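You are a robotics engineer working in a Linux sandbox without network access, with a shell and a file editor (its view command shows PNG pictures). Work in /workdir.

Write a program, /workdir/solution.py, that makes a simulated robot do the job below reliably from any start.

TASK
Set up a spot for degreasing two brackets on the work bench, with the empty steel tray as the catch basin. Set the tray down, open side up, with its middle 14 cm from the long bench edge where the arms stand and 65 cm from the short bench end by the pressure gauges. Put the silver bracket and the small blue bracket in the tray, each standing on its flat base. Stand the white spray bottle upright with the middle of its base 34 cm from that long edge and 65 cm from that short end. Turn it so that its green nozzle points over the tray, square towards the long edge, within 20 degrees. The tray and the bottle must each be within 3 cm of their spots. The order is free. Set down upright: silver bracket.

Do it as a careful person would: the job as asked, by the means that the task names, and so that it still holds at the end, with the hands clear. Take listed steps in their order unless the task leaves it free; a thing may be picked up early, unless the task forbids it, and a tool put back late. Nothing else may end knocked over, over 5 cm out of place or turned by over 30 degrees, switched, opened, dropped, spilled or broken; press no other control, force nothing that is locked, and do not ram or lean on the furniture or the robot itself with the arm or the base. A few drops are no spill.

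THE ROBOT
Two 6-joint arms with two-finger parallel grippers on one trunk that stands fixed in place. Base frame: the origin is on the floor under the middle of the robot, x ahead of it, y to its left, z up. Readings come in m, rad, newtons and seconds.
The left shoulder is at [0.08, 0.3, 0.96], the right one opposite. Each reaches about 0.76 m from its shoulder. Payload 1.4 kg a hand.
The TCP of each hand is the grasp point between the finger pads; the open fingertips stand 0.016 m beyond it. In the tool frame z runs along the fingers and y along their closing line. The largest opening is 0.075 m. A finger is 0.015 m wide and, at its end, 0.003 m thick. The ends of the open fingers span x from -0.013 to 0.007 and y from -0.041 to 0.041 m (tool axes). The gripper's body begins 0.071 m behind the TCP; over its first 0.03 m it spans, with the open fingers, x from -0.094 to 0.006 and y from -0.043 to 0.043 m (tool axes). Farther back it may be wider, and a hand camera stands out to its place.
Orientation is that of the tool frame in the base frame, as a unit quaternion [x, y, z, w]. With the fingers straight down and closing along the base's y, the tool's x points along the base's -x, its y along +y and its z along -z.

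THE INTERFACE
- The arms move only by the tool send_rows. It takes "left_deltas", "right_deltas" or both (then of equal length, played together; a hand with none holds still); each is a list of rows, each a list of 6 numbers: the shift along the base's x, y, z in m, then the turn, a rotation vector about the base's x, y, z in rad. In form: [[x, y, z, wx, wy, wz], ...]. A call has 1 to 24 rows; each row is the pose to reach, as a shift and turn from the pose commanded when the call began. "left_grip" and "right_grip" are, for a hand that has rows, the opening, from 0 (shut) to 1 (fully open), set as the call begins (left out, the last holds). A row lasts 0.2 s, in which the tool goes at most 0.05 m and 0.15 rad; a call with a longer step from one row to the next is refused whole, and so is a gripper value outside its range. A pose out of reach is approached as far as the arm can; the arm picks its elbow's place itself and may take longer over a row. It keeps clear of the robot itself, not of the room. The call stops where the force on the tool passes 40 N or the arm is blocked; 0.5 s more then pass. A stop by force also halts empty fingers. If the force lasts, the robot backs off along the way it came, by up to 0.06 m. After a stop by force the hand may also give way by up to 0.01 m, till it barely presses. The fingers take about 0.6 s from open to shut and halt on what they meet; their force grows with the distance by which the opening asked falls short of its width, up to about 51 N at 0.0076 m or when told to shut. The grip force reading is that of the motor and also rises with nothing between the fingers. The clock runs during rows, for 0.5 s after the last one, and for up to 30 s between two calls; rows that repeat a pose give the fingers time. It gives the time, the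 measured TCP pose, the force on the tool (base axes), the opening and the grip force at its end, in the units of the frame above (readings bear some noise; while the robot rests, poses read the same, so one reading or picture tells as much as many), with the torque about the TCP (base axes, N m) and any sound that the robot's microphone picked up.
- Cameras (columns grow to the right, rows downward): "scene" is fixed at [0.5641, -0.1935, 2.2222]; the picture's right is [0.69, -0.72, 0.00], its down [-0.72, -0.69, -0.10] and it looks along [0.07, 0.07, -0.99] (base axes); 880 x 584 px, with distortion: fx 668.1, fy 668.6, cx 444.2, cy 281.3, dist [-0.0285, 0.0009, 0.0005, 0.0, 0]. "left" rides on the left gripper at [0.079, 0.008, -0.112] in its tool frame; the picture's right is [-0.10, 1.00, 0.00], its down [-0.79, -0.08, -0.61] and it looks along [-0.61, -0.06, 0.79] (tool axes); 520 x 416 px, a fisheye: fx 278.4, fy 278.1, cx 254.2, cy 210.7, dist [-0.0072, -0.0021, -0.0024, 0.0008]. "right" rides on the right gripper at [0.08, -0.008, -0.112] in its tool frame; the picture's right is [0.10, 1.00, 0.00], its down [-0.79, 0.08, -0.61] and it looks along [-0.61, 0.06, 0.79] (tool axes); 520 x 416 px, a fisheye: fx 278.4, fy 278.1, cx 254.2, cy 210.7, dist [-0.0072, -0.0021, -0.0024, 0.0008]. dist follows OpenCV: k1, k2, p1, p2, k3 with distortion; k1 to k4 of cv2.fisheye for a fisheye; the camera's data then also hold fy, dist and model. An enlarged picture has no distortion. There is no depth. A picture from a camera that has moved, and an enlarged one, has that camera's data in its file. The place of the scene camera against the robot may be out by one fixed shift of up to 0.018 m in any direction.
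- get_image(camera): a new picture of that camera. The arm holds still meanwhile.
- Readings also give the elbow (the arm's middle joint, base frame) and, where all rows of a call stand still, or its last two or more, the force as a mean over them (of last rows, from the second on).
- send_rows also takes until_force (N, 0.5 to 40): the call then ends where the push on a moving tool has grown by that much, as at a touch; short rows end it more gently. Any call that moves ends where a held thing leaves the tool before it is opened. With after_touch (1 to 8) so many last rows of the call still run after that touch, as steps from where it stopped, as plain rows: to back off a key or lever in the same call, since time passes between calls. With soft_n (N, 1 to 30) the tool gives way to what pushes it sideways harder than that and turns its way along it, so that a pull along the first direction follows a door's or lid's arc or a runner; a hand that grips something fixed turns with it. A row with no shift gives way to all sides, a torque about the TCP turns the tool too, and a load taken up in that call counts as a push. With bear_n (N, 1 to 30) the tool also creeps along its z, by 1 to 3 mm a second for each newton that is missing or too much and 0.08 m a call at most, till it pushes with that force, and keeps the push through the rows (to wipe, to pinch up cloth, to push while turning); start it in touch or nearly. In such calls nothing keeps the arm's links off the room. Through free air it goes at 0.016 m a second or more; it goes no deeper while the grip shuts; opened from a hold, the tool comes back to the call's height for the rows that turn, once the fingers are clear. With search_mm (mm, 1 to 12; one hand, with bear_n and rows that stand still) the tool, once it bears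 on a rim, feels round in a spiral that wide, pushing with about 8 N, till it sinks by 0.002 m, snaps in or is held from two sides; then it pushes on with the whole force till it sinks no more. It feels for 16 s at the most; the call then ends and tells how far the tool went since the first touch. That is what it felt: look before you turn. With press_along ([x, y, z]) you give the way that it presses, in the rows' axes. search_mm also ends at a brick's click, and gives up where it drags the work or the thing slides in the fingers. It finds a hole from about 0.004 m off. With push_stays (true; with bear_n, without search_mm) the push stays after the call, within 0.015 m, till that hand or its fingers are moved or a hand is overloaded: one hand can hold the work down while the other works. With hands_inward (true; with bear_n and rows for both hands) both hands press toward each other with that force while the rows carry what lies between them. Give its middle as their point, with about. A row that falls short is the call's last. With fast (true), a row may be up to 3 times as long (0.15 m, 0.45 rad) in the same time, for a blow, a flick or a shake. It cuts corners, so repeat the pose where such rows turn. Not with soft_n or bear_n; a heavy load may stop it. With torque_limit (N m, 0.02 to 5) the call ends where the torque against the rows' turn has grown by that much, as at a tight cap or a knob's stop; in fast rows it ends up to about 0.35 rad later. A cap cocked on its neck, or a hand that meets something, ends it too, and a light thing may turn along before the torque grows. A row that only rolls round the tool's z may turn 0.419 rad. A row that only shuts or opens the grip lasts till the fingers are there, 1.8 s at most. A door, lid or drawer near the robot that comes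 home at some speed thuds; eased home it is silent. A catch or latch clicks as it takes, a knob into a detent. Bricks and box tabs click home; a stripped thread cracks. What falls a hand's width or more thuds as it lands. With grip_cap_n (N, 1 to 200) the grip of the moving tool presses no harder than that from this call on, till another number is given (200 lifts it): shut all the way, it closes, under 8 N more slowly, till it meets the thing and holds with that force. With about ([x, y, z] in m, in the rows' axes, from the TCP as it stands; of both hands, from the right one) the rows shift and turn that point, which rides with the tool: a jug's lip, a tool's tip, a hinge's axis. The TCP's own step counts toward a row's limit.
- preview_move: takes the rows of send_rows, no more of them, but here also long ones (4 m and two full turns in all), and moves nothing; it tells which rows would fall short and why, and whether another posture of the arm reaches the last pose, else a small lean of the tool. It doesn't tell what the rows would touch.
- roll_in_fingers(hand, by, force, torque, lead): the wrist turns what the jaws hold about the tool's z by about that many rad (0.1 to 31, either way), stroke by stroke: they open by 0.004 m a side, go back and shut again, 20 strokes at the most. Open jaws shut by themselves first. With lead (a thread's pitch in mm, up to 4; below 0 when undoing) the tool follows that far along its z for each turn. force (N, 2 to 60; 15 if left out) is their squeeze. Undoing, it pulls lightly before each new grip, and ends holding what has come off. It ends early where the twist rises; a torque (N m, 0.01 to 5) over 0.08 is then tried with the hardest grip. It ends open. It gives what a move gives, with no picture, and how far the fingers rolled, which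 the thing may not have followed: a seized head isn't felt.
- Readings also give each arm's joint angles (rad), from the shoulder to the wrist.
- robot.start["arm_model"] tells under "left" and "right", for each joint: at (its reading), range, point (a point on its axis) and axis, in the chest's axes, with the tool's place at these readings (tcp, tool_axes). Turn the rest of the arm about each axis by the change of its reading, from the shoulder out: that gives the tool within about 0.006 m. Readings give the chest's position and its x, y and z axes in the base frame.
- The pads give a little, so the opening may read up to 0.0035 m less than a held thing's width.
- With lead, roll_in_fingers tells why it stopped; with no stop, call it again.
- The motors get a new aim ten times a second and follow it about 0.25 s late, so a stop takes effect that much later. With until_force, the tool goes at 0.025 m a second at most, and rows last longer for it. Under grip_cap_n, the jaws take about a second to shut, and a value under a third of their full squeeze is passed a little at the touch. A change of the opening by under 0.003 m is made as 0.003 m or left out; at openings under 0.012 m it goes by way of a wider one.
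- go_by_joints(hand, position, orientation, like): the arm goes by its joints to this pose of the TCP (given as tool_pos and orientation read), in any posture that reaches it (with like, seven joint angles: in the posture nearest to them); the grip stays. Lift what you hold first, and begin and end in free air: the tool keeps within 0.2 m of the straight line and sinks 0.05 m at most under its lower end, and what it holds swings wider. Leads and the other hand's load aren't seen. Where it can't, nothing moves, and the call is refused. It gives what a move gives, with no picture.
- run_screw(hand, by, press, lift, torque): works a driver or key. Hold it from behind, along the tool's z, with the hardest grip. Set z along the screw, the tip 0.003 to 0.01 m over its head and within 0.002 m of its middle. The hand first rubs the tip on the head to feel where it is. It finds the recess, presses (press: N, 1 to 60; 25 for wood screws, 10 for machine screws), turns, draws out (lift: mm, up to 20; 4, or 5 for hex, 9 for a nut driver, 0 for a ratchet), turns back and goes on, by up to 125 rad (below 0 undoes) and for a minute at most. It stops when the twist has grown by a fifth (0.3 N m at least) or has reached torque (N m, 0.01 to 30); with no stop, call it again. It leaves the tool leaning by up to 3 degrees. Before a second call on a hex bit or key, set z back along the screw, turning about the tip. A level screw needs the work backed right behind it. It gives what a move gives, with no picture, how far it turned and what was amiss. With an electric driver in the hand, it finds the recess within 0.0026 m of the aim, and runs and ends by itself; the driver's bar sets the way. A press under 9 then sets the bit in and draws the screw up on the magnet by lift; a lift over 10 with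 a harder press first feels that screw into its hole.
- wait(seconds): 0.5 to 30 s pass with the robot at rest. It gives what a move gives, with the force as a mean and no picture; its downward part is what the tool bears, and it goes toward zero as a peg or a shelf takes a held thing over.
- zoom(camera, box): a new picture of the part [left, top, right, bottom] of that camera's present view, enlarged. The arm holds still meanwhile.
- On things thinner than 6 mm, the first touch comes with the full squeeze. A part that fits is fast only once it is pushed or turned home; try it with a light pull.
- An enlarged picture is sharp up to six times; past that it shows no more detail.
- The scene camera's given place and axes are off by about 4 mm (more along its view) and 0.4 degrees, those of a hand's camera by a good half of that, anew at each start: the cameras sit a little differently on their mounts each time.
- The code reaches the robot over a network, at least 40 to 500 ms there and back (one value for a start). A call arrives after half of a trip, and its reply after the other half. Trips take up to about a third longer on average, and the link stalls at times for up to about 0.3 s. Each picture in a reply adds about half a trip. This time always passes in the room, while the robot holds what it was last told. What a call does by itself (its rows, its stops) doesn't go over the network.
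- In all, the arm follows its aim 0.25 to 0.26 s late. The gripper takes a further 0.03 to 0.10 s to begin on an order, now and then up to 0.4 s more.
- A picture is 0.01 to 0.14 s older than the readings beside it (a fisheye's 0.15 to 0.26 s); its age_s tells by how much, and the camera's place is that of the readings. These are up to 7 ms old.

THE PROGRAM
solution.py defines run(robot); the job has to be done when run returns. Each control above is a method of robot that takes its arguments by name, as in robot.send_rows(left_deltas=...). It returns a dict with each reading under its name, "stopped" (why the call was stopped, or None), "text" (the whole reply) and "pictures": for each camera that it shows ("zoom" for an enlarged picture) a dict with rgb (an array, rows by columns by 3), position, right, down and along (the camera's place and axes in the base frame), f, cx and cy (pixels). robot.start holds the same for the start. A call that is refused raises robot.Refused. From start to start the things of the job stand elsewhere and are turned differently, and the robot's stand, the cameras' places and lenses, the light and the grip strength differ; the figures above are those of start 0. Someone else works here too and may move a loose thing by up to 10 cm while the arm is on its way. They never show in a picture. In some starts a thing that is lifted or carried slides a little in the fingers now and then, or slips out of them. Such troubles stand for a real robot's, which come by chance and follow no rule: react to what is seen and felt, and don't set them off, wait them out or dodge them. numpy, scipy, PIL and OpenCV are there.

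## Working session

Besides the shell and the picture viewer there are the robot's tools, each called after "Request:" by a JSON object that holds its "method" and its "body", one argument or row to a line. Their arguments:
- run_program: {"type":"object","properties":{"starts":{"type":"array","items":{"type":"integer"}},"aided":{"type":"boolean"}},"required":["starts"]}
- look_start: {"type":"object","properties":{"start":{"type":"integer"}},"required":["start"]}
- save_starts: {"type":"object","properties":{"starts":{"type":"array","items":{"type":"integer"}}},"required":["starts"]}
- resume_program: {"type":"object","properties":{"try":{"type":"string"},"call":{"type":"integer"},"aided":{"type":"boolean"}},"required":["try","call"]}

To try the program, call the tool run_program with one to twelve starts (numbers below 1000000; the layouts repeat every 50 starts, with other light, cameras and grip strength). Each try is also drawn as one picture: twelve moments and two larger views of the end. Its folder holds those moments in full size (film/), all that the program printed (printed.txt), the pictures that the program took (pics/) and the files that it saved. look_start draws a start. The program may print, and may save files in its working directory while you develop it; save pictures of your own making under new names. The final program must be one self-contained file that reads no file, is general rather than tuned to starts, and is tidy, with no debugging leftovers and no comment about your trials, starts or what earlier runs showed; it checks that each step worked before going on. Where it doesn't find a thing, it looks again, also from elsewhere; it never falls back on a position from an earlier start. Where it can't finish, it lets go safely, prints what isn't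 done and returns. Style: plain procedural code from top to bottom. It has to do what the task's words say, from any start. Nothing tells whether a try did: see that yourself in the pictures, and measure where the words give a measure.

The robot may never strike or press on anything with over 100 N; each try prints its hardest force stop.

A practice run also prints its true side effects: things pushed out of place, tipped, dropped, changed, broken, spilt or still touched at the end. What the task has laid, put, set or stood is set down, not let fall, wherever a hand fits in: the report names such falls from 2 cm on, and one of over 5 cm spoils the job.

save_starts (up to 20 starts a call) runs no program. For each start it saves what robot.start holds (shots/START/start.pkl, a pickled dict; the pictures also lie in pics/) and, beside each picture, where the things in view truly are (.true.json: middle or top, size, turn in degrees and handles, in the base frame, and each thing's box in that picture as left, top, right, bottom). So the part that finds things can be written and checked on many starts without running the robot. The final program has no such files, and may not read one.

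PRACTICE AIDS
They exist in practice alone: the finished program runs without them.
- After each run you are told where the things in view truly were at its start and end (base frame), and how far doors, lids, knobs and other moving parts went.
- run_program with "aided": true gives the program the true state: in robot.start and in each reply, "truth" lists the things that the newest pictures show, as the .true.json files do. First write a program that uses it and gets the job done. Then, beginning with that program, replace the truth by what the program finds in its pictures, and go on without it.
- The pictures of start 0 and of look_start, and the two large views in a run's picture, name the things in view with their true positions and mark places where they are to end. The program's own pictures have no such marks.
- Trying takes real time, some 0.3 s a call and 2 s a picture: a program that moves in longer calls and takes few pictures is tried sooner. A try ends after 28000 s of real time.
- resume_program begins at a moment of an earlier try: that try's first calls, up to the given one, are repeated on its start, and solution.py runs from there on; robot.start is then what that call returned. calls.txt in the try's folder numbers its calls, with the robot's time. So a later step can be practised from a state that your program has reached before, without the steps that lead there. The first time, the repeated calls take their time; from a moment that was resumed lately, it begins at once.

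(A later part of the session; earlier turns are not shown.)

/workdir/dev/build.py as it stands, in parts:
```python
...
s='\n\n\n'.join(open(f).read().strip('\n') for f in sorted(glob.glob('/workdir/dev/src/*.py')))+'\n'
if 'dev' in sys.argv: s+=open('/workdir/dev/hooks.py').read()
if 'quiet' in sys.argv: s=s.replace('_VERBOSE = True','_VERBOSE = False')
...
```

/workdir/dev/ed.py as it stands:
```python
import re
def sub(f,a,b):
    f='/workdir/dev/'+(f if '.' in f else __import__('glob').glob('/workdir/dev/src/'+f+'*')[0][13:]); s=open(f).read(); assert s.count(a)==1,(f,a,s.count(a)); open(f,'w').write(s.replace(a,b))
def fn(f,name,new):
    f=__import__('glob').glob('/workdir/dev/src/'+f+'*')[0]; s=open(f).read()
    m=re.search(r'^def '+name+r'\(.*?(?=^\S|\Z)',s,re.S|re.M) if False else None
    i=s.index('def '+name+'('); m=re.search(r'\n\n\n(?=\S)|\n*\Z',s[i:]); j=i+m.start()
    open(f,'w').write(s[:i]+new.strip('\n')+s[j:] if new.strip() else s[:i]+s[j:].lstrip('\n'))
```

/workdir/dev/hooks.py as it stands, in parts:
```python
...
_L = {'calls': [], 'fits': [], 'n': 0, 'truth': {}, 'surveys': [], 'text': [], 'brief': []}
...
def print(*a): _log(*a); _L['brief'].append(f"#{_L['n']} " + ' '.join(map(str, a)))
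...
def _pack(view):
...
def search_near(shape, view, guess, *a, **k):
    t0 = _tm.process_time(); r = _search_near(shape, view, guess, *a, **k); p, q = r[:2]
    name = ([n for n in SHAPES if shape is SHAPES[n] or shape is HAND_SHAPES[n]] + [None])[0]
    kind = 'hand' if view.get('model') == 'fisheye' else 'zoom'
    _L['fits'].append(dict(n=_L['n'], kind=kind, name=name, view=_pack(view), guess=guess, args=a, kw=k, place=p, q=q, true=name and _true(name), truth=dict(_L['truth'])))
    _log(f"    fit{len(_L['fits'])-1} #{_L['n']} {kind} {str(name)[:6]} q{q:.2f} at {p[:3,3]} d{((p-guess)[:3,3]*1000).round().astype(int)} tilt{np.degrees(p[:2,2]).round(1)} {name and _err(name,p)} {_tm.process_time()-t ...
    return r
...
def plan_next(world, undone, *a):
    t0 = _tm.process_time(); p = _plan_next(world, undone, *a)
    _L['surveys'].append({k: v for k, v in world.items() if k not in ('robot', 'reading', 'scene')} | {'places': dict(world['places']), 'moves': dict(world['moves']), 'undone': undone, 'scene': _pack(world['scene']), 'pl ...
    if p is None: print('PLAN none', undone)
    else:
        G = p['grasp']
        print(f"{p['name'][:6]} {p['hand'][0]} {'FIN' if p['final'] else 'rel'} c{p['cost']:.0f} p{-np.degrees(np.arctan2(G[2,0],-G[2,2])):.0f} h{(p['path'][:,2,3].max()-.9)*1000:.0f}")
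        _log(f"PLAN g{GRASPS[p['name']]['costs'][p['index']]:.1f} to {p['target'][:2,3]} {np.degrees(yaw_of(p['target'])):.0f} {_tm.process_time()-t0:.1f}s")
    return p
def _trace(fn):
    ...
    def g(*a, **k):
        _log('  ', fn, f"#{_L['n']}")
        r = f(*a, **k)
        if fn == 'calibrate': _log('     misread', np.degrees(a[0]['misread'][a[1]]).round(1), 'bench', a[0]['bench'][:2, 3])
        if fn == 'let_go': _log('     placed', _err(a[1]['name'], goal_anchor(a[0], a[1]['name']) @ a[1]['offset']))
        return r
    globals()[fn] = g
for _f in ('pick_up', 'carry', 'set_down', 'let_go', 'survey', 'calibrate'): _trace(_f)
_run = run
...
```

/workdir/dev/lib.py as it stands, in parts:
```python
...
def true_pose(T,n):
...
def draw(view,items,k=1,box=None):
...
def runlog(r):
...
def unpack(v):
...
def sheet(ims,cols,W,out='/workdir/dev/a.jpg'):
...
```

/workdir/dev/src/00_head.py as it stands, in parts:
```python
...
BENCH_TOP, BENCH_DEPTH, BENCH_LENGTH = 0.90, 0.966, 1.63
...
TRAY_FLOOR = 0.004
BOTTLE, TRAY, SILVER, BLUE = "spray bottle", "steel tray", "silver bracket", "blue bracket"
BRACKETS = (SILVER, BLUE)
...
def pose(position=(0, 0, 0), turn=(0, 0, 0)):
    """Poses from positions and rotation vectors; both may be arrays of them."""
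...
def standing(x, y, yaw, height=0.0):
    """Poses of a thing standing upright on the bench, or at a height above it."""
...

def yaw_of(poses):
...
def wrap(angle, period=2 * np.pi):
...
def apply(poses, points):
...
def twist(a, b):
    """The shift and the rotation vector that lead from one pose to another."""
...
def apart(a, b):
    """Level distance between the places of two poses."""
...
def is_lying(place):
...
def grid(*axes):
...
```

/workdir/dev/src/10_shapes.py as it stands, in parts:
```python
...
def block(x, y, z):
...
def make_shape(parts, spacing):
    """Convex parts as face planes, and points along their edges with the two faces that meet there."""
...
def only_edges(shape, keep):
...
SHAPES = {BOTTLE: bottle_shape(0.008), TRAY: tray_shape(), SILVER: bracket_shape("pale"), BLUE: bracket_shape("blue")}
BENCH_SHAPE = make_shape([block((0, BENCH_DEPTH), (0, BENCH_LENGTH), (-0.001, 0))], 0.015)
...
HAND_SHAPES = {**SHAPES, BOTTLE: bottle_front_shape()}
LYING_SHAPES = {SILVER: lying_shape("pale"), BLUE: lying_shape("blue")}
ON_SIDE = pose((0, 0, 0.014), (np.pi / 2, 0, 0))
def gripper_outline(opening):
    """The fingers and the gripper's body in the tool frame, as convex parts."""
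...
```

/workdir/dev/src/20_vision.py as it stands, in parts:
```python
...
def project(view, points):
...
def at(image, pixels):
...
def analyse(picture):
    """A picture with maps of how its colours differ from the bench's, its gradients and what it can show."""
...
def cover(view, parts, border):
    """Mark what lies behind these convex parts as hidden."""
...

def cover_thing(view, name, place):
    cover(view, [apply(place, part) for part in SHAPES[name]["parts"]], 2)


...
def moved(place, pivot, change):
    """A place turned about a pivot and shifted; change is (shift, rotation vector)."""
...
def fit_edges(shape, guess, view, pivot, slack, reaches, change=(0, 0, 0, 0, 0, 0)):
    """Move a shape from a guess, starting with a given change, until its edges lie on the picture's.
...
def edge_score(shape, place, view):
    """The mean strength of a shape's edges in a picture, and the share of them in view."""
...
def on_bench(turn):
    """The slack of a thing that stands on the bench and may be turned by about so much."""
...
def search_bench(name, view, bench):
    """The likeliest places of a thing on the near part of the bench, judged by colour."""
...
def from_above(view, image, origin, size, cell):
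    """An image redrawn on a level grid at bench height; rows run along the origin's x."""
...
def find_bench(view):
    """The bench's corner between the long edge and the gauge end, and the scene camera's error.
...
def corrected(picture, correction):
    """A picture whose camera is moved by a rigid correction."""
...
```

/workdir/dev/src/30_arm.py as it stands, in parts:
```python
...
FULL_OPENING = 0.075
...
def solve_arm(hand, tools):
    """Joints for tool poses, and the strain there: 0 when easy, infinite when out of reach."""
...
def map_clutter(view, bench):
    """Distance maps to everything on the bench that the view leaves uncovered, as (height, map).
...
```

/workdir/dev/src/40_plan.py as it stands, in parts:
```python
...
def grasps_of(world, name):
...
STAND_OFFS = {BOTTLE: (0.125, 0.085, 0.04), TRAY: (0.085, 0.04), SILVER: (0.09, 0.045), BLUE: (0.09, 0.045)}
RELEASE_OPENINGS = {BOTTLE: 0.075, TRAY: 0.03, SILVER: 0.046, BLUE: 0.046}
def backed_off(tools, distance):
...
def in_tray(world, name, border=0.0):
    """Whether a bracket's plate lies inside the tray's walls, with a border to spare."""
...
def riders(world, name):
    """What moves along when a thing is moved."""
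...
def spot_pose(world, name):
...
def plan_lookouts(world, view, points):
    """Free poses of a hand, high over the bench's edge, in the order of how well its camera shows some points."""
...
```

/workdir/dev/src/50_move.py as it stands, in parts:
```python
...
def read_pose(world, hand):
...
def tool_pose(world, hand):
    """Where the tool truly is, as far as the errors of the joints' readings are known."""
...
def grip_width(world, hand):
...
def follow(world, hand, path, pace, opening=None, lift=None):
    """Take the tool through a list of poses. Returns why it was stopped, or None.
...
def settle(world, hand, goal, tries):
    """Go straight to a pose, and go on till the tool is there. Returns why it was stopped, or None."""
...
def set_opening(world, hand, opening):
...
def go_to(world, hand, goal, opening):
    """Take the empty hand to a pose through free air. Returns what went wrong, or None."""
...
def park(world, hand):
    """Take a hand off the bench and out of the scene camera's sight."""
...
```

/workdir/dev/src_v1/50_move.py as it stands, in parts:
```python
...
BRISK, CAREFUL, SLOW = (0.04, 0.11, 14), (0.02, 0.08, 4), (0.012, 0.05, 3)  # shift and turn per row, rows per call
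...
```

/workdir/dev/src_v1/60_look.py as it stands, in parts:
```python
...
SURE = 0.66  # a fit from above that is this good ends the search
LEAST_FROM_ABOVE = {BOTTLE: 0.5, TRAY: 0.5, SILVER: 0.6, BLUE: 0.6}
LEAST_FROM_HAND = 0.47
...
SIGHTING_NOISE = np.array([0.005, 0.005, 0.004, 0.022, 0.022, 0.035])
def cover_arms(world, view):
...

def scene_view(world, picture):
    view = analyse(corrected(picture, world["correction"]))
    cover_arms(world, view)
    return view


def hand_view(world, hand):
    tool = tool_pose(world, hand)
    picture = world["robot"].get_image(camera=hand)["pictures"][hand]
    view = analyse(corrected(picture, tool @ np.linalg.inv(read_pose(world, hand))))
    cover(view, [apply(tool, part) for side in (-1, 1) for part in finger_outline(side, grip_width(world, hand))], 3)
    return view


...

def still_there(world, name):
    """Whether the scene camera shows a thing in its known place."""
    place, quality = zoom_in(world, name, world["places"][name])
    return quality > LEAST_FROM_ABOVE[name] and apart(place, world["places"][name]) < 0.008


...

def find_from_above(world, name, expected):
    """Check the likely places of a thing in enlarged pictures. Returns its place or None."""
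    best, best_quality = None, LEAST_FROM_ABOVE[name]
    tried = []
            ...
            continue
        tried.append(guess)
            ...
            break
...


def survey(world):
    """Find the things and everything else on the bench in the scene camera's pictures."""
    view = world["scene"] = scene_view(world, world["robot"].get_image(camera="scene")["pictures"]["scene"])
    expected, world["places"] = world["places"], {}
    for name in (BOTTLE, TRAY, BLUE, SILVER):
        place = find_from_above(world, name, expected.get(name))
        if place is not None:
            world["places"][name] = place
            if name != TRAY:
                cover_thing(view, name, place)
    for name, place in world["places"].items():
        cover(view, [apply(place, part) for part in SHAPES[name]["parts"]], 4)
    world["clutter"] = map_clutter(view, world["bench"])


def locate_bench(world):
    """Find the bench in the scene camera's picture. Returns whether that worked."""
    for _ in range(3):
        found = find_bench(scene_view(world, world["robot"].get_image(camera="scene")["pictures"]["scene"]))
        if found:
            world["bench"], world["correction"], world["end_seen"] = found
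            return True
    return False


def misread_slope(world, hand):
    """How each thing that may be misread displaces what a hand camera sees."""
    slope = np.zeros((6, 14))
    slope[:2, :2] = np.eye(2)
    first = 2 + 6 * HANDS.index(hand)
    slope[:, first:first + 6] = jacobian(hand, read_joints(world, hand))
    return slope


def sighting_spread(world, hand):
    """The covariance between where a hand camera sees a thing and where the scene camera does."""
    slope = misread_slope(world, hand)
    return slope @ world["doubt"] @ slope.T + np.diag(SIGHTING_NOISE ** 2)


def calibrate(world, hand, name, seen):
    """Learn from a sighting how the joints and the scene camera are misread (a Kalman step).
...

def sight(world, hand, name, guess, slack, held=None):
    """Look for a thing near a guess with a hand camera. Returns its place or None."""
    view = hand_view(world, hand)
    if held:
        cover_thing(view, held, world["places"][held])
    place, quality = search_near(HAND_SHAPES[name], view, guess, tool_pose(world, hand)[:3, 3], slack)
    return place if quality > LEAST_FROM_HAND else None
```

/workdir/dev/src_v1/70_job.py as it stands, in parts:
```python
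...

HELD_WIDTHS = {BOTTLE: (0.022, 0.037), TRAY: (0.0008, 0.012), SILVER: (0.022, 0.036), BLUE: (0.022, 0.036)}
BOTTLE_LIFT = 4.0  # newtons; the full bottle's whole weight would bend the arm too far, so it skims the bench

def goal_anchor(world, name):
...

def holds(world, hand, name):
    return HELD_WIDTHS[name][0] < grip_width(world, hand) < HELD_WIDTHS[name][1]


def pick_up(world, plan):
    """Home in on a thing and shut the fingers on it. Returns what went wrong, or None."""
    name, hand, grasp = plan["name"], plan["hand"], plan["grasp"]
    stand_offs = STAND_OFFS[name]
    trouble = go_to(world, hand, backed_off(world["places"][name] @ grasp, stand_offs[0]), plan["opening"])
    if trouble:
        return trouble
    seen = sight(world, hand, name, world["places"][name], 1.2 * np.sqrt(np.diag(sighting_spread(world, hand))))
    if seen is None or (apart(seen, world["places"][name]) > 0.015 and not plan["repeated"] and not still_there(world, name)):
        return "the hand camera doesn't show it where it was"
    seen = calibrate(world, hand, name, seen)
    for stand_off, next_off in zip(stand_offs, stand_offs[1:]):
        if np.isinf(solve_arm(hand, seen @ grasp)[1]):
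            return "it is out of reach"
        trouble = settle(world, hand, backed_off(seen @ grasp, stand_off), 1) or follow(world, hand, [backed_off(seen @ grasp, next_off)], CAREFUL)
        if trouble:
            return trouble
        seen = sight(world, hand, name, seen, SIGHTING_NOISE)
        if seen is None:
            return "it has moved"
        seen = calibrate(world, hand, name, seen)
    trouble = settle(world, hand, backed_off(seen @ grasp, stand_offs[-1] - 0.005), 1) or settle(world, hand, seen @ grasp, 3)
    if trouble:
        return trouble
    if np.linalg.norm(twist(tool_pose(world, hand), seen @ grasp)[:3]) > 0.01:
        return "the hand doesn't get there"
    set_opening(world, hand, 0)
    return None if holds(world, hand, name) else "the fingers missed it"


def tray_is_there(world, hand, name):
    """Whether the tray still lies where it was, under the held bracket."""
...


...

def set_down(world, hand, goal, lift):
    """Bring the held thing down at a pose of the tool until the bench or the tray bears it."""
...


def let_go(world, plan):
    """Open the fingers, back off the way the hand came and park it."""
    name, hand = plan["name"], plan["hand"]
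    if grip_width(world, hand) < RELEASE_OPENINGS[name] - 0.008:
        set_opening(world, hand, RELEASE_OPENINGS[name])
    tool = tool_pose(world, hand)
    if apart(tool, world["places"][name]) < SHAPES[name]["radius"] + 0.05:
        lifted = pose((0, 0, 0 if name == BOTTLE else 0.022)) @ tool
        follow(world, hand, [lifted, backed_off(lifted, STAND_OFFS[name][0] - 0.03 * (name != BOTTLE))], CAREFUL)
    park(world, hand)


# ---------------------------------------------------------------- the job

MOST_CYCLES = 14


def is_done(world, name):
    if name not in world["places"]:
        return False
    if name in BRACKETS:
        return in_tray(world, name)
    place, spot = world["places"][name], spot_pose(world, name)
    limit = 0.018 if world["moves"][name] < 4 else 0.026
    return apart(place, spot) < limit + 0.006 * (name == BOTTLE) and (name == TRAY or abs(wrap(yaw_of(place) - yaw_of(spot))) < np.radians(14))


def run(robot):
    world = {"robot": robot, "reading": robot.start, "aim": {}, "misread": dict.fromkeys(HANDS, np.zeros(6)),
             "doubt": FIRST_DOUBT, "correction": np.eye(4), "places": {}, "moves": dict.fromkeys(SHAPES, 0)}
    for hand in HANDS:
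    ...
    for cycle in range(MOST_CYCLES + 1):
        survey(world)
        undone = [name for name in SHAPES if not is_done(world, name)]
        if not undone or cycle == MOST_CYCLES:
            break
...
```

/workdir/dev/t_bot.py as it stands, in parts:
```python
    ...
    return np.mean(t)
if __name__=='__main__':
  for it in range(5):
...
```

```bash
cd /workdir/dev; cat > e2.py <<'E'
from ed import *
fn('60','scene_view','''
def look(world, camera, box=None):
    """A new view from a camera, or an enlarged part of it, with the robot itself covered."""
    if box is None:
        picture = world["robot"].get_image(camera=camera)["pictures"][camera]
    else:
        picture = world["robot"].zoom(camera=camera, box=box)["pictures"]["zoom"]
    if camera == "scene":
        view = analyse(corrected(picture, world["correction"]))
        cover_arms(world, view)
    else:
        tool = tool_pose(world, camera)
        view = analyse(corrected(picture, tool @ np.linalg.inv(read_pose(world, camera))))
        cover(view, [apply(tool, part) for part in gripper_outline(grip_width(world, camera))], 3)
    view["camera"] = camera
    return view
''')
fn('60','hand_view','')
fn('60','zoom_in','''
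def zoom_in(world, view, name, guess):
    """The part of a view round the guessed place of a thing, enlarged, with the other things covered."""
    reach = SHAPES[name]["radius"] + 0.05
    corners = project(view, guess[:3, 3] + block((-reach, reach), (0,), (0, SHAPES[name]["height"])))
    middle = (corners.min(0) + corners.max(0)) / 2
    size = np.array(view["open"].shape[::-1])
    half = min(max(np.linalg.norm(corners - middle, axis=1).max(), 40), size[1] / 2)
    middle = np.clip(middle, half, size - half)
    close = look(world, view["camera"], np.r_[middle - half, middle + half].round().astype(int).tolist())
    for other, place in world["places"].items():
        if other not in (name, TRAY):
            cover_thing(close, other, place)
    return close


def check_from_above(world, name):
    """Where the scene camera shows a thing, at the height and near the place that it is known to have; or None."""
    known = world["places"][name]
    shape = LYING_SHAPES[name] if is_lying(known) else SHAPES[name]
    place, quality = search_near(shape, zoom_in(world, world["scene"], name, known), known, known[:3, 3], on_bench(0.25))
    return place if quality > LEAST_FROM_ABOVE[name] else None
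''')
fn('60','still_there','''
def still_there(world, name):
    place = check_from_above(world, name)
    return place is not None and apart(place, world["places"][name]) < 0.008
''')
fn('60','resting','''
def resting(world, name, place, lying):
    """A thing's place made level, upright or lying, on the bench or on the tray's floor."""
    level = standing(place[0, 3], place[1, 3], yaw_of(place)) @ (ON_SIDE if lying else np.eye(4))
    if name in BRACKETS and in_tray(dict(world, places={**world["places"], name: level}), name, -0.01):
        level[2, 3] += TRAY_FLOOR
    return level
''')
fn('60','find_from_above','''
def find(world, view, name):
    """Check the likely places of a thing in enlarged parts of a view. Returns its place or None.

    A bracket that was seen before may since have fallen over, or into the tray, where its colour doesn't stand out.
    """
    last = world["last_seen"].get(name)
    guesses = ([] if last is None else [last]) + search_bench(name, view, world["bench"])[:4]
    may_have_fallen = last is not None and name in BRACKETS
    if may_have_fallen and TRAY in world["places"]:
        guesses += list(world["places"][TRAY] @ pose(block((-0.055, 0, 0.055), (-0.022, 0.022), (0,))))
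    best, best_quality = None, LEAST_FROM_ABOVE[name]
    for index, guess in enumerate(guesses):
        if any(apart(guess, other) < 0.015 for other in guesses[:index]) or not at(view["open"], project(view, guess[:3, 3])) + (index == 0):
            continue
        close = zoom_in(world, view, name, guess)
        for lying in (False, True)[:1 + may_have_fallen]:
            start = resting(world, name, guess, lying)
            place, quality = search_near((LYING_SHAPES if lying else SHAPES)[name], close, start, start[:3, 3],
                                         on_bench(3.0 if name in BRACKETS else 0.25))
            if quality > best_quality:
                best, best_quality = resting(world, name, place, lying), quality
            if quality > SURE:
                return best
    return best
''')
fn('60','survey','''
def survey(world):
    """Find the things and everything else on the bench in the scene camera's pictures."""
    view = world["scene"] = look(world, "scene")
    world["last_seen"], world["places"] = {**world["last_seen"], **world["places"]}, {}
    for name in (BOTTLE, TRAY, BLUE, SILVER):
        place = find(world, view, name)
        if place is not None:
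            world["places"][name] = place
            if name != TRAY:
                cover_thing(view, name, place)
    map_bench(world)


def map_bench(world):
    for name, place in world["places"].items():
        cover(world["scene"], [apply(place, part) for part in SHAPES[name]["parts"]], 4)
    world["clutter"] = map_clutter(world["scene"], world["bench"])


def view_of(world, hand, points):
    """Take a hand to where its camera shows some points well. Returns that view or None."""
    for tool in plan_lookouts(world, look(world, hand), points)[:20:4]:
        if not go_to(world, hand, tool, FULL_OPENING):
            set_opening(world, hand, FULL_OPENING)
            return look(world, hand)
    return None


def look_around(world):
    """Look with the hand cameras for what the scene camera doesn't show."""
    for hand, first in (("left", 0.85), ("right", 0.45), ("left", 0.55), ("right", 0.7)):
        missing = [name for name in SHAPES if name not in world["places"]]
        if not missing:
            break
        view = view_of(world, hand, apply(world["bench"], grid(np.linspace(0.02, 0.45, 5), first + np.linspace(0, 0.4, 5), (0,))))
        for name in missing if view else ():
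            place = find(world, view, name)
            if place is not None:
                world["places"][name] = place
        park(world, hand)
    map_bench(world)
''')
sub('60','''find_bench(scene_view(world, world["robot"].get_image(camera="scene")["pictures"]["scene"]))''','find_bench(look(world, "scene"))')
fn('60','sight','''
def sight(world, hand, name, guess, slack, held=None):
    """Look for a thing near a guess with a hand camera. Returns its place or None."""
    view = look(world, hand)
    if held:
        cover_thing(view, held, world["places"][held])
    shape = LYING_SHAPES[name] if is_lying(guess) else HAND_SHAPES[name]
    pivot = guess if slack[3] > 0.1 else tool_pose(world, hand)
    place, quality = search_near(shape, view, guess, pivot[:3, 3], slack)
    return place if quality > LEAST_FROM_HAND else None
''')
s=open('src/70_job.py').read()
i=s.index('def tray_is_there'); j=s.index('def set_down')
s=s[:i]+'''def held_place(world, plan):
    """Where the held thing is, going by the hand."""
    world["places"][plan["name"]] = tool_pose(world, plan["hand"]) @ np.linalg.inv(plan["hold"])
    return world["places"][plan["name"]]


def allow_for(world, plan, place):
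    """Correct the hold for a held thing that is seen in a place."""
    plan["hold"] = np.linalg.inv(place) @ tool_pose(world, plan["hand"])


def watch_hold(world, plan):
    """See whether a bracket has slid in the fingers."""
    held = held_place(world, plan)
    seen = sight(world, plan["hand"], plan["name"], held, SLIDING)
    if seen is not None and np.linalg.norm((seen - held)[:3, 3]) > 0.004:
        allow_for(world, plan, pose((seen - held)[:3, 3]) @ held)


def take_aim(world, plan):
    """Measure how the held thing stands to its target. Returns what is wrong, or None."""
    name, hand, held = plan["name"], plan["hand"], held_place(world, plan)
    if name in BRACKETS:
        seen = sight(world, hand, TRAY, world["places"][TRAY], 1.3 * SIGHTING_NOISE, name)
        if seen is not None and apart(seen, world["places"][TRAY]) < 0.015:
            calibrate(world, hand, TRAY, seen)
        elif not plan["repeated"] and not still_there(world, TRAY):
            return "the tray isn't where it was"
    else:
        seen = check_from_above(world, name)
        if seen is not None:
            allow_for(world, plan, seen)
    return None


def carry(world, plan):
    """Carry the held thing to its target and set it down; in trouble, take it back. Returns what went wrong, or None."""
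    name, hand = plan["name"], plan["hand"]
    lift = BOTTLE_LIFT if name == BOTTLE else None
    start, path = held_place(world, plan), plan["path"].copy()
    path[:, :2, 3] += np.linspace((start - path[0])[:2, 3], (target_of(world, plan) - path[-1])[:2, 3], len(path))
    trouble = follow(world, hand, path[:1] @ plan["hold"], SLOW, lift=lift)
    if not trouble and name != BOTTLE:
        trouble = settle(world, hand, path[0] @ plan["hold"], 3)
    for leg in np.array_split(path[1:], len(path) // 4 + 1):
        if trouble:
            break
        if name in BRACKETS:
            watch_hold(world, plan)
        trouble = follow(world, hand, leg @ plan["hold"], CAREFUL, lift=lift)
    if not trouble and plan["final"]:
        trouble = take_aim(world, plan)
    if holds(world, hand, name):
        if trouble:
            follow(world, hand, path[apart(path, held_place(world, plan)).argmin()::-1] @ plan["hold"], CAREFUL, lift=lift)
        set_down(world, hand, (start if trouble else target_of(world, plan)) @ plan["hold"], lift)
    held = held_place(world, plan)
    world["places"][name] = resting(world, name, held, is_lying(held))
    return trouble


'''+s[j:]
open('src/70_job.py','w').write(s)
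sub('70','''def holds(world''','''def target_of(world, plan):
    return goal_anchor(world, plan["name"]) @ plan["offset"]


def holds(world''')
sub('70','SILVER: (0.022, 0.036), BLUE: (0.022, 0.036)}\n','SILVER: (0.022, 0.042), BLUE: (0.022, 0.042)}\nSLIDING = np.array([0.004, 0.004, 0.01, 0.11, 0.11, 0.06])  # how far a bracket may shift and turn in the fingers\nLEANING = np.array([0.007, 0.007, 0.006, 0.2, 0.2, 0.12])  # and how far when it is let go of\n')
fn('70','pick_up','''
def pick_up(world, plan):
    """Home in on a thing and shut the fingers on it. Returns what went wrong, or None."""
    name, hand, grasp = plan["name"], plan["hand"], plan["grasp"]
    stand_offs, askew = STAND_OFFS[name], name in world["askew"]
    trouble = go_to(world, hand, backed_off(world["places"][name] @ grasp, stand_offs[0]), plan["opening"])
    if trouble:
        return trouble
    seen, slack = world["places"][name], 1.2 * np.sqrt(np.diag(sighting_spread(world, hand)))
    for stage, stand_off in enumerate(stand_offs):
        seen = sight(world, hand, name, seen, np.maximum(slack, askew * LEANING))
        if seen is None or (stage == 0 and apart(seen, world["places"][name]) > 0.015 and not plan["repeated"] and not still_there(world, name)):
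            return "the hand camera doesn't show it where it was"
        seen, slack = seen if askew else calibrate(world, hand, name, seen), SIGHTING_NOISE
        if np.isinf(solve_arm(hand, seen @ grasp)[1]):
            return "it is out of reach"
        trouble = settle(world, hand, backed_off(seen @ grasp, stand_off - 0.005), 1)
        if not trouble and stand_off != stand_offs[-1]:
            trouble = follow(world, hand, [backed_off(seen @ grasp, stand_offs[stage + 1])], CAREFUL)
        if trouble:
            return trouble
    trouble = settle(world, hand, seen @ grasp, 3)
    if trouble or np.linalg.norm(twist(tool_pose(world, hand), seen @ grasp)[:3]) > 0.01:
        return trouble or "the hand doesn't get there"
    set_opening(world, hand, 0)
    return None if holds(world, hand, name) else "the fingers missed it"
''')
fn('70','let_go','''
def let_go(world, plan):
    """Open the fingers, back off the way the hand came, see whether a bracket stands flat, and park."""
    name, hand = plan["name"], plan["hand"]
    opening = RELEASE_OPENINGS[name] + 0.01 * is_lying(world["places"][name])
    if grip_width(world, hand) < opening - 0.008:
        set_opening(world, hand, opening)
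    tool = tool_pose(world, hand)
    if apart(tool, world["places"][name]) < SHAPES[name]["radius"] + 0.05:
        lifted = pose((0, 0, 0 if name == BOTTLE else 0.022)) @ tool
        follow(world, hand, [lifted, backed_off(lifted, STAND_OFFS[name][0] - 0.03 * (name != BOTTLE))], CAREFUL)
        if name in BRACKETS:
            seen = sight(world, hand, name, world["places"][name], LEANING)
            flat = seen is not None and seen[2, 2] > np.cos(np.radians(8))
            world["askew"] = world["askew"] - {name} if flat else world["askew"] | {name}
    park(world, hand)
''')
fn('70','is_done','''
def is_done(world, name):
    if name not in world["places"]:
        return False
    place = world["places"][name]
    if name in BRACKETS:
        return in_tray(world, name) and not is_lying(place) and name not in world["askew"]
    spot = spot_pose(world, name)
    fussy = world["moves"][name] < 4 and len(riders(world, name)) == 1
    limit = 0.026 if not fussy else 0.024 if name == BOTTLE else 0.016
    return apart(place, spot) < limit and (name == TRAY or abs(wrap(yaw_of(place) - yaw_of(spot))) < np.radians(14))
''')
sub('70','''"places": {}, "moves": dict.fromkeys(SHAPES, 0)}''','''"places": {}, "last_seen": {}, "askew": set(),
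             "moves": dict.fromkeys(SHAPES, 0)}''')
sub('70','''        survey(world)
''','''        survey(world)
        look_around(world)
''')
sub('60','''                cover_thing(view, name, place)
    map_bench(world)
''','''                cover_thing(view, name, place)
    map_bench(world)
''')
sub('hooks.py','''if shape is SHAPES[n] or shape is HAND_SHAPES[n]] + [None])[0]''','''if shape is SHAPES[n] or shape is HAND_SHAPES[n] or shape is LYING_SHAPES.get(n)] + [None])[0]''')
sub('hooks.py','''GRASPS[p['name']]['costs'][p['index']]''','''grasps_of(world, p['name'])['costs'][p['index']]''')
sub('hooks.py',''''let_go', 'survey', 'calibrate')''',''''let_go', 'survey', 'calibrate', 'take_aim', 'allow_for', 'view_of')''')
sub('hooks.py','''        if fn == 'let_go':''','''        if fn == 'view_of':
            print('LOOKOUT', a[1])
            if r: _L.setdefault('views', []).append(dict(view=_pack(r), scene=_pack(a[0]['scene']), bench=a[0]['bench'], places=dict(a[0]['places']), truth=dict(_L['truth'])))
        if fn == 'let_go' and a[0]['askew']: print('ASKEW', a[0]['askew'])
        if fn == 'let_go':''')
E
python e2.py; python t_plan.py 8 0 4 9 36
```

```text
8 spray:R FIN c0.3 p100 g0.0 y-90 h0 | silve:L rel c6.6 p24 g0.0 y60 h16 | blue :L rel c9.8 p52 g2.6 y30 h16 | steel:L FIN c6.2 p54 g2.8 y-0 h16 | silve:L FIN c0.9 p35 g0.1 y60 h42 | blue :R FIN c1.4 p24 g0.0 y90 h42 13s
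0 spray:R FIN c0.3 p100 g0.0 y-90 h0 | steel:L FIN c3.4 p50 g2.3 y-0 h42 | blue :R FIN c2.2 p52 g0.4 y90 h42 | silve:L FIN c4.5 p45 g2.5 y60 h42 2s
4 spray:R FIN c0.3 p100 g0.0 y-90 h0 | steel:L FIN c7.6 p50 g2.7 y-15 h16 | blue :R FIN c2.0 p52 g0.4 y75 h42 | silve:L rel c5.7 p35 g0.1 y-90 h16 | silve:R FIN c1.1 p24 g0.0 y75 h42 3s
9 spray:R FIN c0.3 p100 g0.0 y-90 h0 | blue :R rel c10.3 p52 g2.6 y-90 h16 | steel:L FIN c8.0 p50 g2.7 y-15 h42 | blue :R FIN c1.0 p24 g0.0 y75 h42 | silve:L rel c7.1 p35 g1.0 y-90 h16 | silve:R FIN c1.1 p24 g0.0 y75 h42 7s
36 spray:R FIN c2.5 p106 g0.1 y-90 h0 | steel:L rel c10.1 p50 g1.9 y0 h42 | steel:R FIN c2.1 p35 g1.6 y-0 h16 | silve:L rel c6.5 p45 g0.3 y-90 h16 | silve:R FIN c1.1 p35 g0.1 y90 h42 | blue :R FIN c7.7 p57 g4.4 y90 h42 5s
```

```bash
cd /workdir/dev; cat > build.py <<'E'
import glob,sys
s='\n\n\n'.join(open(f).read().strip('\n') for f in sorted(glob.glob('/workdir/dev/src/*.py')))+'\n'
if 'dev' in sys.argv: s+=open('/workdir/dev/hooks.py').read()
for a in sys.argv[2:]: s+=open(f'/workdir/dev/{a}.py').read()
compile(s,'s','exec'); open('/workdir/solution.py','w').write(s); print(s.count('\n'),'lines')
E
cat > m_end.py <<'E'

def look_around(world):
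    view_of(world, "right", apply(world["bench"], grid(np.linspace(-0.03, 1.0, 8), np.linspace(-0.12, 0.45, 6), (0,))))
    park(world, "right")
    raise SystemExit
_run2 = run
def run(robot):
    try: _run2(robot)
    except SystemExit: pass
E
python build.py dev m_end
```

```text
1615 lines
```

Request:
{"method": "run_program", "body": {
  "starts": [25,30,31,33,36,18],
  "aided": true
}}

```text
start 25: the program ran to its end; ended at 26 s after 15 calls; force stops 0; side effects: none; picture: runs/015_start25/film.png
truly, at the start (base frame, m): steel parts tray middle [0.697, 0.257, 0.911], turned -90.0 degrees; work bench front top [0.46, -0.03, 0.9], turned -90.0 degrees; plain bracket middle [0.421, 0.346, 0.919], turned 17.0 degrees; parts tray top [0.697, 0.257, 0.903], turned -90.0 degrees; small blue bracket middle [0.539, 0.168, 0.919], turned -18.0 degrees; spray bottle middle [0.56, 0.046, 1.035], turned 50.0 degrees; work bench top [0.85, -0.38, 0.9], turned -90.0 degrees; hose offcut middle [0.556, 0.53, 0.905], turned -90.0 degrees; spray bottle trigger middle [0.537, 0.018, 1.125], turned to -0.0 degrees (shut 0.0, open 20.0); spacer block middle [0.726, 0.4, 0.912], turned -102.0 degrees
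truly, at the end (base frame, m): steel parts tray middle [0.697, 0.257, 0.911], turned -90.0 degrees; work bench front top [0.46, -0.03, 0.9], turned -90.0 degrees; plain bracket middle [0.421, 0.346, 0.919], turned 17.0 degrees; parts tray top [0.697, 0.257, 0.903], turned -90.0 degrees; small blue bracket middle [0.539, 0.168, 0.919], turned -18.0 degrees; spray bottle middle [0.56, 0.046, 1.035], turned 50.0 degrees; work bench top [0.85, -0.38, 0.9], turned -90.0 degrees; hose offcut middle [0.556, 0.53, 0.905], turned -90.0 degrees
truly, parts that move: spray bottle trigger turns from 0 (shut) to 20 (open) degrees: -0 at the start, -0 to -0 on the way, -0 at the end
#13 LOOKOUT right | #15 FAIL T510 B271 50deg [False, False]

start 30: the program ran to its end; ended at 17 s after 13 calls; force stops 0; side effects: none; picture: runs/015_start30/film.png
truly, at the start (base frame, m): steel parts tray middle [0.727, 0.259, 0.911], turned -90.0 degrees; work bench front top [0.46, -0.03, 0.9], turned -90.0 degrees; plain bracket middle [0.371, 0.141, 0.919], turned 67.0 degrees; parts tray top [0.727, 0.259, 0.903], turned -90.0 degrees; small blue bracket middle [0.438, 0.13, 0.919], turned -65.0 degrees; spray bottle middle [0.546, 0.072, 1.035], turned 50.0 degrees; work bench top [0.85, -0.38, 0.9], turned -90.0 degrees; spray bottle trigger middle [0.523, 0.044, 1.125], turned to -0.0 degrees (shut 0.0, open 20.0); hose offcut middle [0.559, 0.53, 0.905], turned -90.0 degrees
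truly, at the end (base frame, m): steel parts tray middle [0.727, 0.259, 0.911], turned -90.0 degrees; work bench front top [0.46, -0.03, 0.9], turned -90.0 degrees; plain bracket middle [0.371, 0.141, 0.919], turned 67.0 degrees; parts tray top [0.727, 0.259, 0.903], turned -90.0 degrees; small blue bracket middle [0.438, 0.13, 0.919], turned -65.0 degrees; spray bottle middle [0.546, 0.072, 1.035], turned 50.0 degrees; work bench top [0.85, -0.38, 0.9], turned -90.0 degrees; hose offcut middle [0.559, 0.53, 0.905], turned -90.0 degrees
truly, parts that move: spray bottle trigger turns from 0 (shut) to 20 (open) degrees: -0 at the start, -0 to -0 on the way, -0 at the end; regulator knob turns from 0 (shut) to 180 (open) degrees: 120 at the start, 120 to 120 on the way, 120 at the end
#12 LOOKOUT right | #13 FAIL T526 B300 50deg [False, False]

start 31: the program ran to its end; ended at 22 s after 15 calls; force stops 0; side effects: none; picture: runs/015_start31/film.png
truly, at the start (base frame, m): steel parts tray middle [0.744, 0.054, 0.911], turned -90.0 degrees; work bench front top [0.46, -0.23, 0.9], turned -90.0 degrees; plain bracket middle [0.427, 0.026, 0.919], turned 35.0 degrees; parts tray top [0.744, 0.054, 0.903], turned -90.0 degrees; small blue bracket middle [0.396, -0.097, 0.919], turned -40.0 degrees; spray bottle middle [0.512, -0.1, 1.035], turned 50.0 degrees; work bench top [0.85, -0.58, 0.9], turned -90.0 degrees; hose offcut middle [0.596, 0.33, 0.905], turned -90.0 degrees; pusher middle [0.675, 0.463, 0.921], slid to 0.0 (shut 0.0, open 0.112); spray bottle trigger middle [0.489, -0.128, 1.125], turned to -0.0 degrees (shut 0.0, open 20.0)
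truly, at the end (base frame, m): steel parts tray middle [0.744, 0.054, 0.911], turned -90.0 degrees; work bench front top [0.46, -0.23, 0.9], turned -90.0 degrees; plain bracket middle [0.427, 0.026, 0.919], turned 35.0 degrees; parts tray top [0.744, 0.054, 0.903], turned -90.0 degrees; small blue bracket middle [0.396, -0.097, 0.919], turned -40.0 degrees; spray bottle middle [0.512, -0.1, 1.035], turned 50.0 degrees; work bench top [0.85, -0.58, 0.9], turned -90.0 degrees; spray bottle trigger middle [0.489, -0.128, 1.125], turned to -0.0 degrees (shut 0.0, open 20.0); hose offcut middle [0.596, 0.33, 0.905], turned -90.0 degrees
truly, parts that move: pusher slides from 0 (shut) to 112 (open) mm: 0 at the start, 0 to 0 on the way, 0 at the end; spray bottle trigger turns from 0 (shut) to 20 (open) degrees: -0 at the start, -0 to -0 on the way, -0 at the end; air vent button slides from 0 (shut) to 3 (open) mm: -0 at the start, -0 to -0 on the way, -0 at the end; air start button slides from 0 (shut) to 3 (open) mm: -0 at the start, -0 to -0 on the way, -0 at the end
#14 LOOKOUT right | #15 FAIL T530 B340 50deg [False, False]

start 33: the program ran to its end; ended at 24 s after 13 calls; force stops 0; side effects: none; picture: runs/015_start33/film.png
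truly, at the start (base frame, m): steel parts tray middle [0.639, 0.274, 0.911], turned -90.0 degrees; work bench front top [0.51, -0.08, 0.9], turned -90.0 degrees; plain bracket middle [0.425, 0.266, 0.919], turned 154.0 degrees; parts tray top [0.639, 0.274, 0.903], turned -90.0 degrees; small blue bracket middle [0.592, 0.058, 0.919], turned -67.0 degrees; spray bottle middle [0.494, -0.002, 1.035], turned 50.0 degrees; work bench top [0.9, -0.43, 0.9], turned -90.0 degrees; hose offcut middle [0.627, 0.48, 0.905], turned -90.0 degrees; spray bottle trigger middle [0.471, -0.03, 1.125], turned to -0.0 degrees (shut 0.0, open 20.0)
truly, at the end (base frame, m): steel parts tray middle [0.639, 0.274, 0.911], turned -90.0 degrees; work bench front top [0.51, -0.08, 0.9], turned -90.0 degrees; plain bracket middle [0.425, 0.266, 0.919], turned 154.0 degrees; parts tray top [0.639, 0.274, 0.903], turned -90.0 degrees; small blue bracket middle [0.592, 0.058, 0.919], turned -67.0 degrees; spray bottle middle [0.494, -0.002, 1.035], turned 50.0 degrees; work bench top [0.9, -0.43, 0.9], turned -90.0 degrees; hose offcut middle [0.627, 0.48, 0.905], turned -90.0 degrees; spray bottle trigger middle [0.471, -0.03, 1.125], turned to -0.0 degrees (shut 0.0, open 20.0)
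truly, parts that move: spray bottle trigger turns from 0 (shut) to 20 (open) degrees: -0 at the start, -0 to -0 on the way, -0 at the end
#12 LOOKOUT right | #13 FAIL T537 B336 50deg [False, False]

start 36: the program ran to its end; ended at 26 s after 15 calls; force stops 0; side effects: none; picture: runs/015_start36/film.png
truly, at the start (base frame, m): steel parts tray middle [0.695, 0.144, 0.911], turned -90.0 degrees; work bench front top [0.61, -0.08, 0.9], turned -90.0 degrees; plain bracket middle [0.612, 0.313, 0.919], turned -149.0 degrees; parts tray top [0.695, 0.144, 0.903], turned -90.0 degrees; small blue bracket middle [0.519, 0.186, 0.919], turned 174.0 degrees; spray bottle middle [0.522, -0.022, 1.035], turned 50.0 degrees; work bench top [1.0, -0.43, 0.9], turned -90.0 degrees; hose offcut middle [0.701, 0.48, 0.905], turned -90.0 degrees
truly, at the end (base frame, m): steel parts tray middle [0.695, 0.144, 0.911], turned -90.0 degrees; work bench front top [0.61, -0.08, 0.9], turned -90.0 degrees; plain bracket middle [0.612, 0.313, 0.919], turned -149.0 degrees; parts tray top [0.695, 0.144, 0.903], turned -90.0 degrees; small blue bracket middle [0.519, 0.186, 0.919], turned 174.0 degrees; spray bottle middle [0.522, -0.022, 1.035], turned 50.0 degrees; work bench top [1.0, -0.43, 0.9], turned -90.0 degrees
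truly, parts that move: spray bottle trigger turns from 0 (shut) to 20 (open) degrees: -0 at the start, -0 to -0 on the way, -0 at the end
#13 LOOKOUT right | #15 FAIL T401 B375 50deg [False, False]

start 18: the program ran to its end; ended at 18 s after 13 calls; force stops 0; side effects: none; picture: runs/015_start18/film.png
truly, at the start (base frame, m): steel parts tray middle [0.649, 0.218, 0.911], turned -90.0 degrees; work bench front top [0.46, -0.13, 0.9], turned -90.0 degrees; plain bracket middle [0.456, 0.259, 0.919], turned -157.0 degrees; parts tray top [0.649, 0.218, 0.903], turned -90.0 degrees; small blue bracket middle [0.533, 0.074, 0.919], turned -89.0 degrees; spray bottle middle [0.537, -0.042, 1.035], turned 50.0 degrees; work bench top [0.85, -0.48, 0.9], turned -90.0 degrees; hose offcut middle [0.586, 0.43, 0.905], turned -90.0 degrees; spray bottle trigger middle [0.514, -0.07, 1.125], turned to -0.0 degrees (shut 0.0, open 20.0)
truly, at the end (base frame, m): steel parts tray middle [0.649, 0.218, 0.911], turned -90.0 degrees; work bench front top [0.46, -0.13, 0.9], turned -90.0 degrees; plain bracket middle [0.456, 0.259, 0.919], turned -157.0 degrees; parts tray top [0.649, 0.218, 0.903], turned -90.0 degrees; small blue bracket middle [0.533, 0.074, 0.919], turned -89.0 degrees; spray bottle middle [0.537, -0.042, 1.035], turned 50.0 degrees; work bench top [0.85, -0.48, 0.9], turned -90.0 degrees; hose offcut middle [0.586, 0.43, 0.905], turned -90.0 degrees; spray bottle trigger middle [0.514, -0.07, 1.125], turned to -0.0 degrees (shut 0.0, open 20.0)
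truly, parts that move: spray bottle trigger turns from 0 (shut) to 20 (open) degrees: -0 at the start, -0 to -0 on the way, -0 at the end
#12 LOOKOUT right | #13 FAIL T548 B291 50deg [False, False]
```

```bash
cd /workdir/dev; python - <<'E'
from lib import *
ims=[]
for s in (25,30,31,33,36,18):
    L=runlog(f'15.{s}'); V=L['views'][0]; v=unpack(V['view']); fx,fy,_=V['truth']['work bench front']['top']
    print(s,v['position'],v['along'])
    ims.append(draw(v,[(BENCH_SHAPE,standing(fx-.13,fy-.815,0),(0,0,255))]))
sheet(ims,3,480)
E
```

```text
25 [ 0.185 -0.488  1.361] [ 0.833 -0.258 -0.49 ]
30 [ 0.289 -0.482  1.118] [ 0.662 -0.733 -0.155]
31 [ 0.396 -0.303  1.139] [ 0.334 -0.94  -0.064]
33 [ 0.315 -0.272  1.257] [ 0.503 -0.835 -0.223]
36 [ 0.298 -0.487  1.368] [ 0.479 -0.429 -0.766]
18 [ 0.402 -0.303  1.141] [ 0.326 -0.944 -0.05 ]
```

View /workdir/dev/a.jpg

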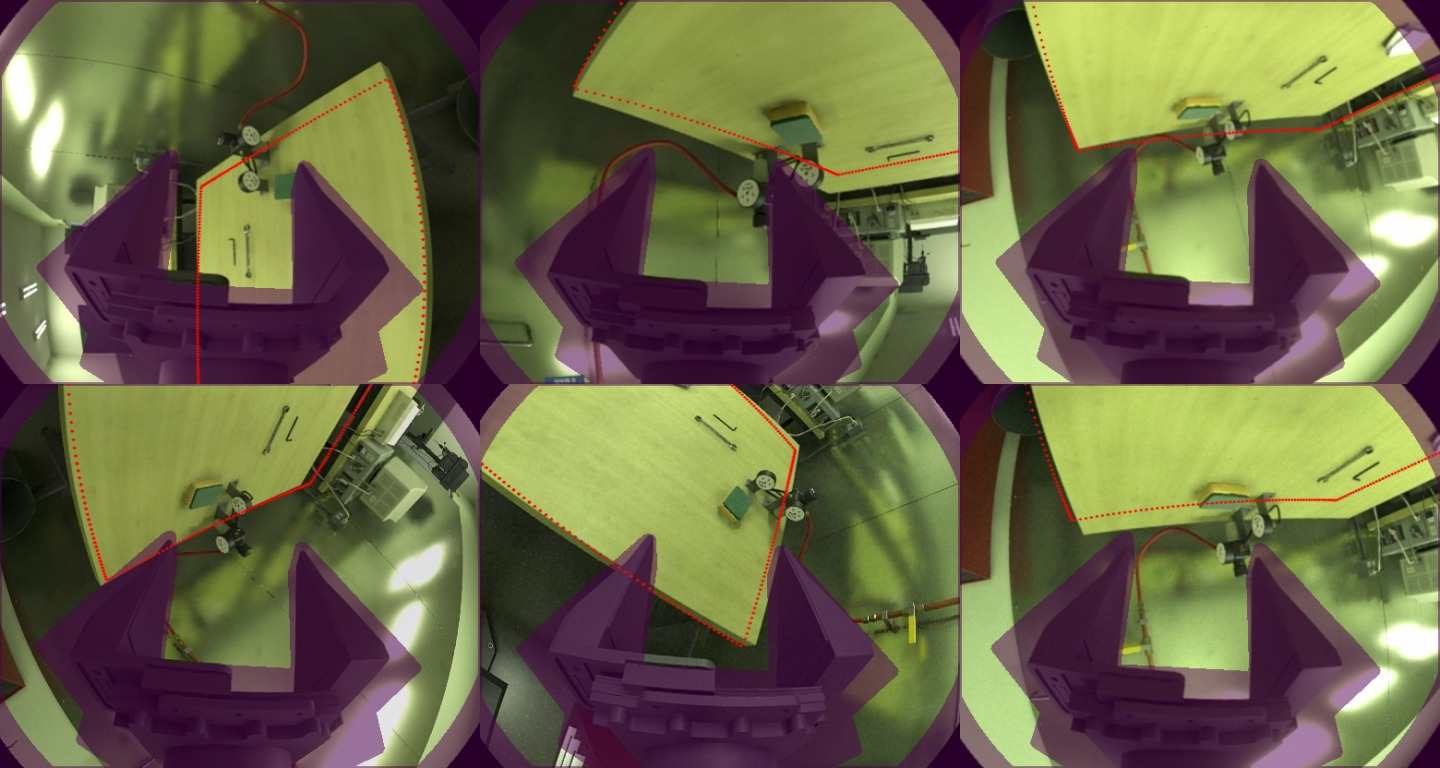

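```bash
cd /workdir/dev; cat > t_end2.py <<'E'
from lib import *
def fit_end(view,bench,thick):
    shape=make_shape([block((0,BENCH_DEPTH),(0,0.7),(-thick,0))],0.012)
    shape=only_edges(shape,shape['points'][:,1]<0.69)
    slack=np.array([0.02,0.1,0.015,0.04,0.04,0.04])
    starts=np.random.default_rng(0).normal(size=(60,6))*slack*(0,0.8,0,0.8,0.8,0.8)
    fits=[]
    for st in starts:
        ch=fit_edges(shape,bench,view,view['position'],slack,(20,16,12,8,6,4,3,2,2),st)
        p=moved(bench,view['position'],ch); s,sh=edge_score(shape,p,view); fits.append((s-0.004*((ch/slack)**2).sum(),ch,p))
    fits.sort(key=lambda f:-f[0])
    return shape,fits
def slide(view,scene,bench):
    cell=.002; origin=bench@pose((0.03,0.0,0)); size=(0.8,0.7)
    out=[]
    for v in (view,scene):
        ok=cv2.erode((from_above(v,v['open'].astype(np.float32),origin,size,cell)>.99).astype(np.uint8),np.ones((9,9)))
        t=cv2.GaussianBlur(from_above(v,v['thing'].astype(np.float32),origin,size,cell),(0,0),1.5)
        out.append(np.dstack([cv2.Sobel(t,cv2.CV_32F,dx,1-dx)*ok for dx in (0,1)]))
    return out
if __name__=='__main__':
  ims=[]
  for r in sys.argv[2:]:
    L=runlog(r); V=L['views'][0]; v=unpack(V['view']); sc=unpack(V['scene']); fx,fy,_=V['truth']['work bench front']['top']
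    e=(V['places'][BLUE]-true_pose(V['truth'],BLUE))[:2,3]; true=standing(fx-.13+e[0],fy-.815+e[1],yaw_of(V['bench']))
    t0=time.time(); shape,fits=fit_end(v,V['bench'],float(sys.argv[1])); q,ch,p=fits[0]
    c=corrected(v,V['bench']@np.linalg.inv(p))
    a,b=slide(c,sc,V['bench'])
    n=110; m=cv2.matchTemplate(cv2.copyMakeBorder(b,5,5,n,n,0),a,cv2.TM_CCORR); i,j=np.unravel_index(m.argmax(),m.shape)
    prof=m.max(0); arm=-(c['position']-v['position'])[1]
    sec=np.where(abs(np.arange(2*n+1)-j)>6,prof,0); 
    print(r,[round(f[0],2) for f in fits[:60:6]],ch,'true',((true-V['bench'])[1,3]*1000).round(),'arm',round(arm*1000),'corr',(j-n)*2,(i-5)*2,'second',(sec.argmax()-n)*2,round(sec.max()/prof.max(),2),f'{time.time()-t0:.1f}s')
    ims.append(draw(v,[(shape,p,(0,0,255))]))
    o=V['bench']@pose((0,-.1,0)); ims.append((from_above(c,c['rgb'],o,(.9,.9),.002)//2+from_above(sc,sc['rgb'],o@pose((0,(j-n)*.002,0)),(.9,.9),.002)//2)[...,::-1].copy())
  sheet(ims,4,360)
E
python t_end2.py 0.04 15.25 15.30 15.31 15.33 15.36 15.18
```

```text
15.25 [np.float64(0.82), np.float64(0.82), np.float64(0.82), np.float64(0.82), np.float64(0.82), np.float64(0.62), np.float64(0.62), np.float64(0.62), np.float64(0.62), np.float64(0.62)] [-0.004  0.103  0.001 -0.027 -0.01   0.008] true 128.0 arm 103 corr 202 0 second 112 0.98 2.7s
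15.30 [np.float64(0.78), np.float64(0.78), np.float64(0.78), np.float64(0.78), np.float64(0.78), np.float64(0.57), np.float64(0.53), np.float64(0.53), np.float64(0.52), np.float64(0.41)] [-0.017  0.02  -0.003  0.01  -0.078 -0.005] true 80.0 arm 20 corr 80 -10 second 164 0.61 2.3s
15.31 [np.float64(0.82), np.float64(0.82), np.float64(0.73), np.float64(0.73), np.float64(0.73), np.float64(0.73), np.float64(0.73), np.float64(0.73), np.float64(0.73), np.float64(0.55)] [-0.011  0.    -0.001  0.007  0.056  0.018] true 9.0 arm 0 corr 68 -10 second 54 0.56 2.2s
15.33 [np.float64(0.82), np.float64(0.82), np.float64(0.82), np.float64(0.81), np.float64(0.7), np.float64(0.7), np.float64(0.7), np.float64(0.7), np.float64(0.7), np.float64(0.59)] [ 0.01  -0.032 -0.004 -0.004  0.029 -0.029] true -14.0 arm -32 corr 12 -10 second -10 0.78 2.6s
15.36 [np.float64(0.84), np.float64(0.84), np.float64(0.84), np.float64(0.84), np.float64(0.84), np.float64(0.84), np.float64(0.84), np.float64(0.67), np.float64(0.58), np.float64(0.58)] [-0.006 -0.028  0.001 -0.038 -0.01   0.026] true -3.0 arm -28 corr -6 -10 second -56 0.4 3.0s
15.18 [np.float64(0.81), np.float64(0.81), np.float64(0.81), np.float64(0.81), np.float64(0.81), np.float64(0.81), np.float64(0.81), np.float64(0.48), np.float64(0.46), np.float64(0.46)] [-0.009  0.003  0.015 -0.042 -0.047  0.035] true -3.0 arm 3 corr 2 -4 second 34 0.86 2.2s
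```

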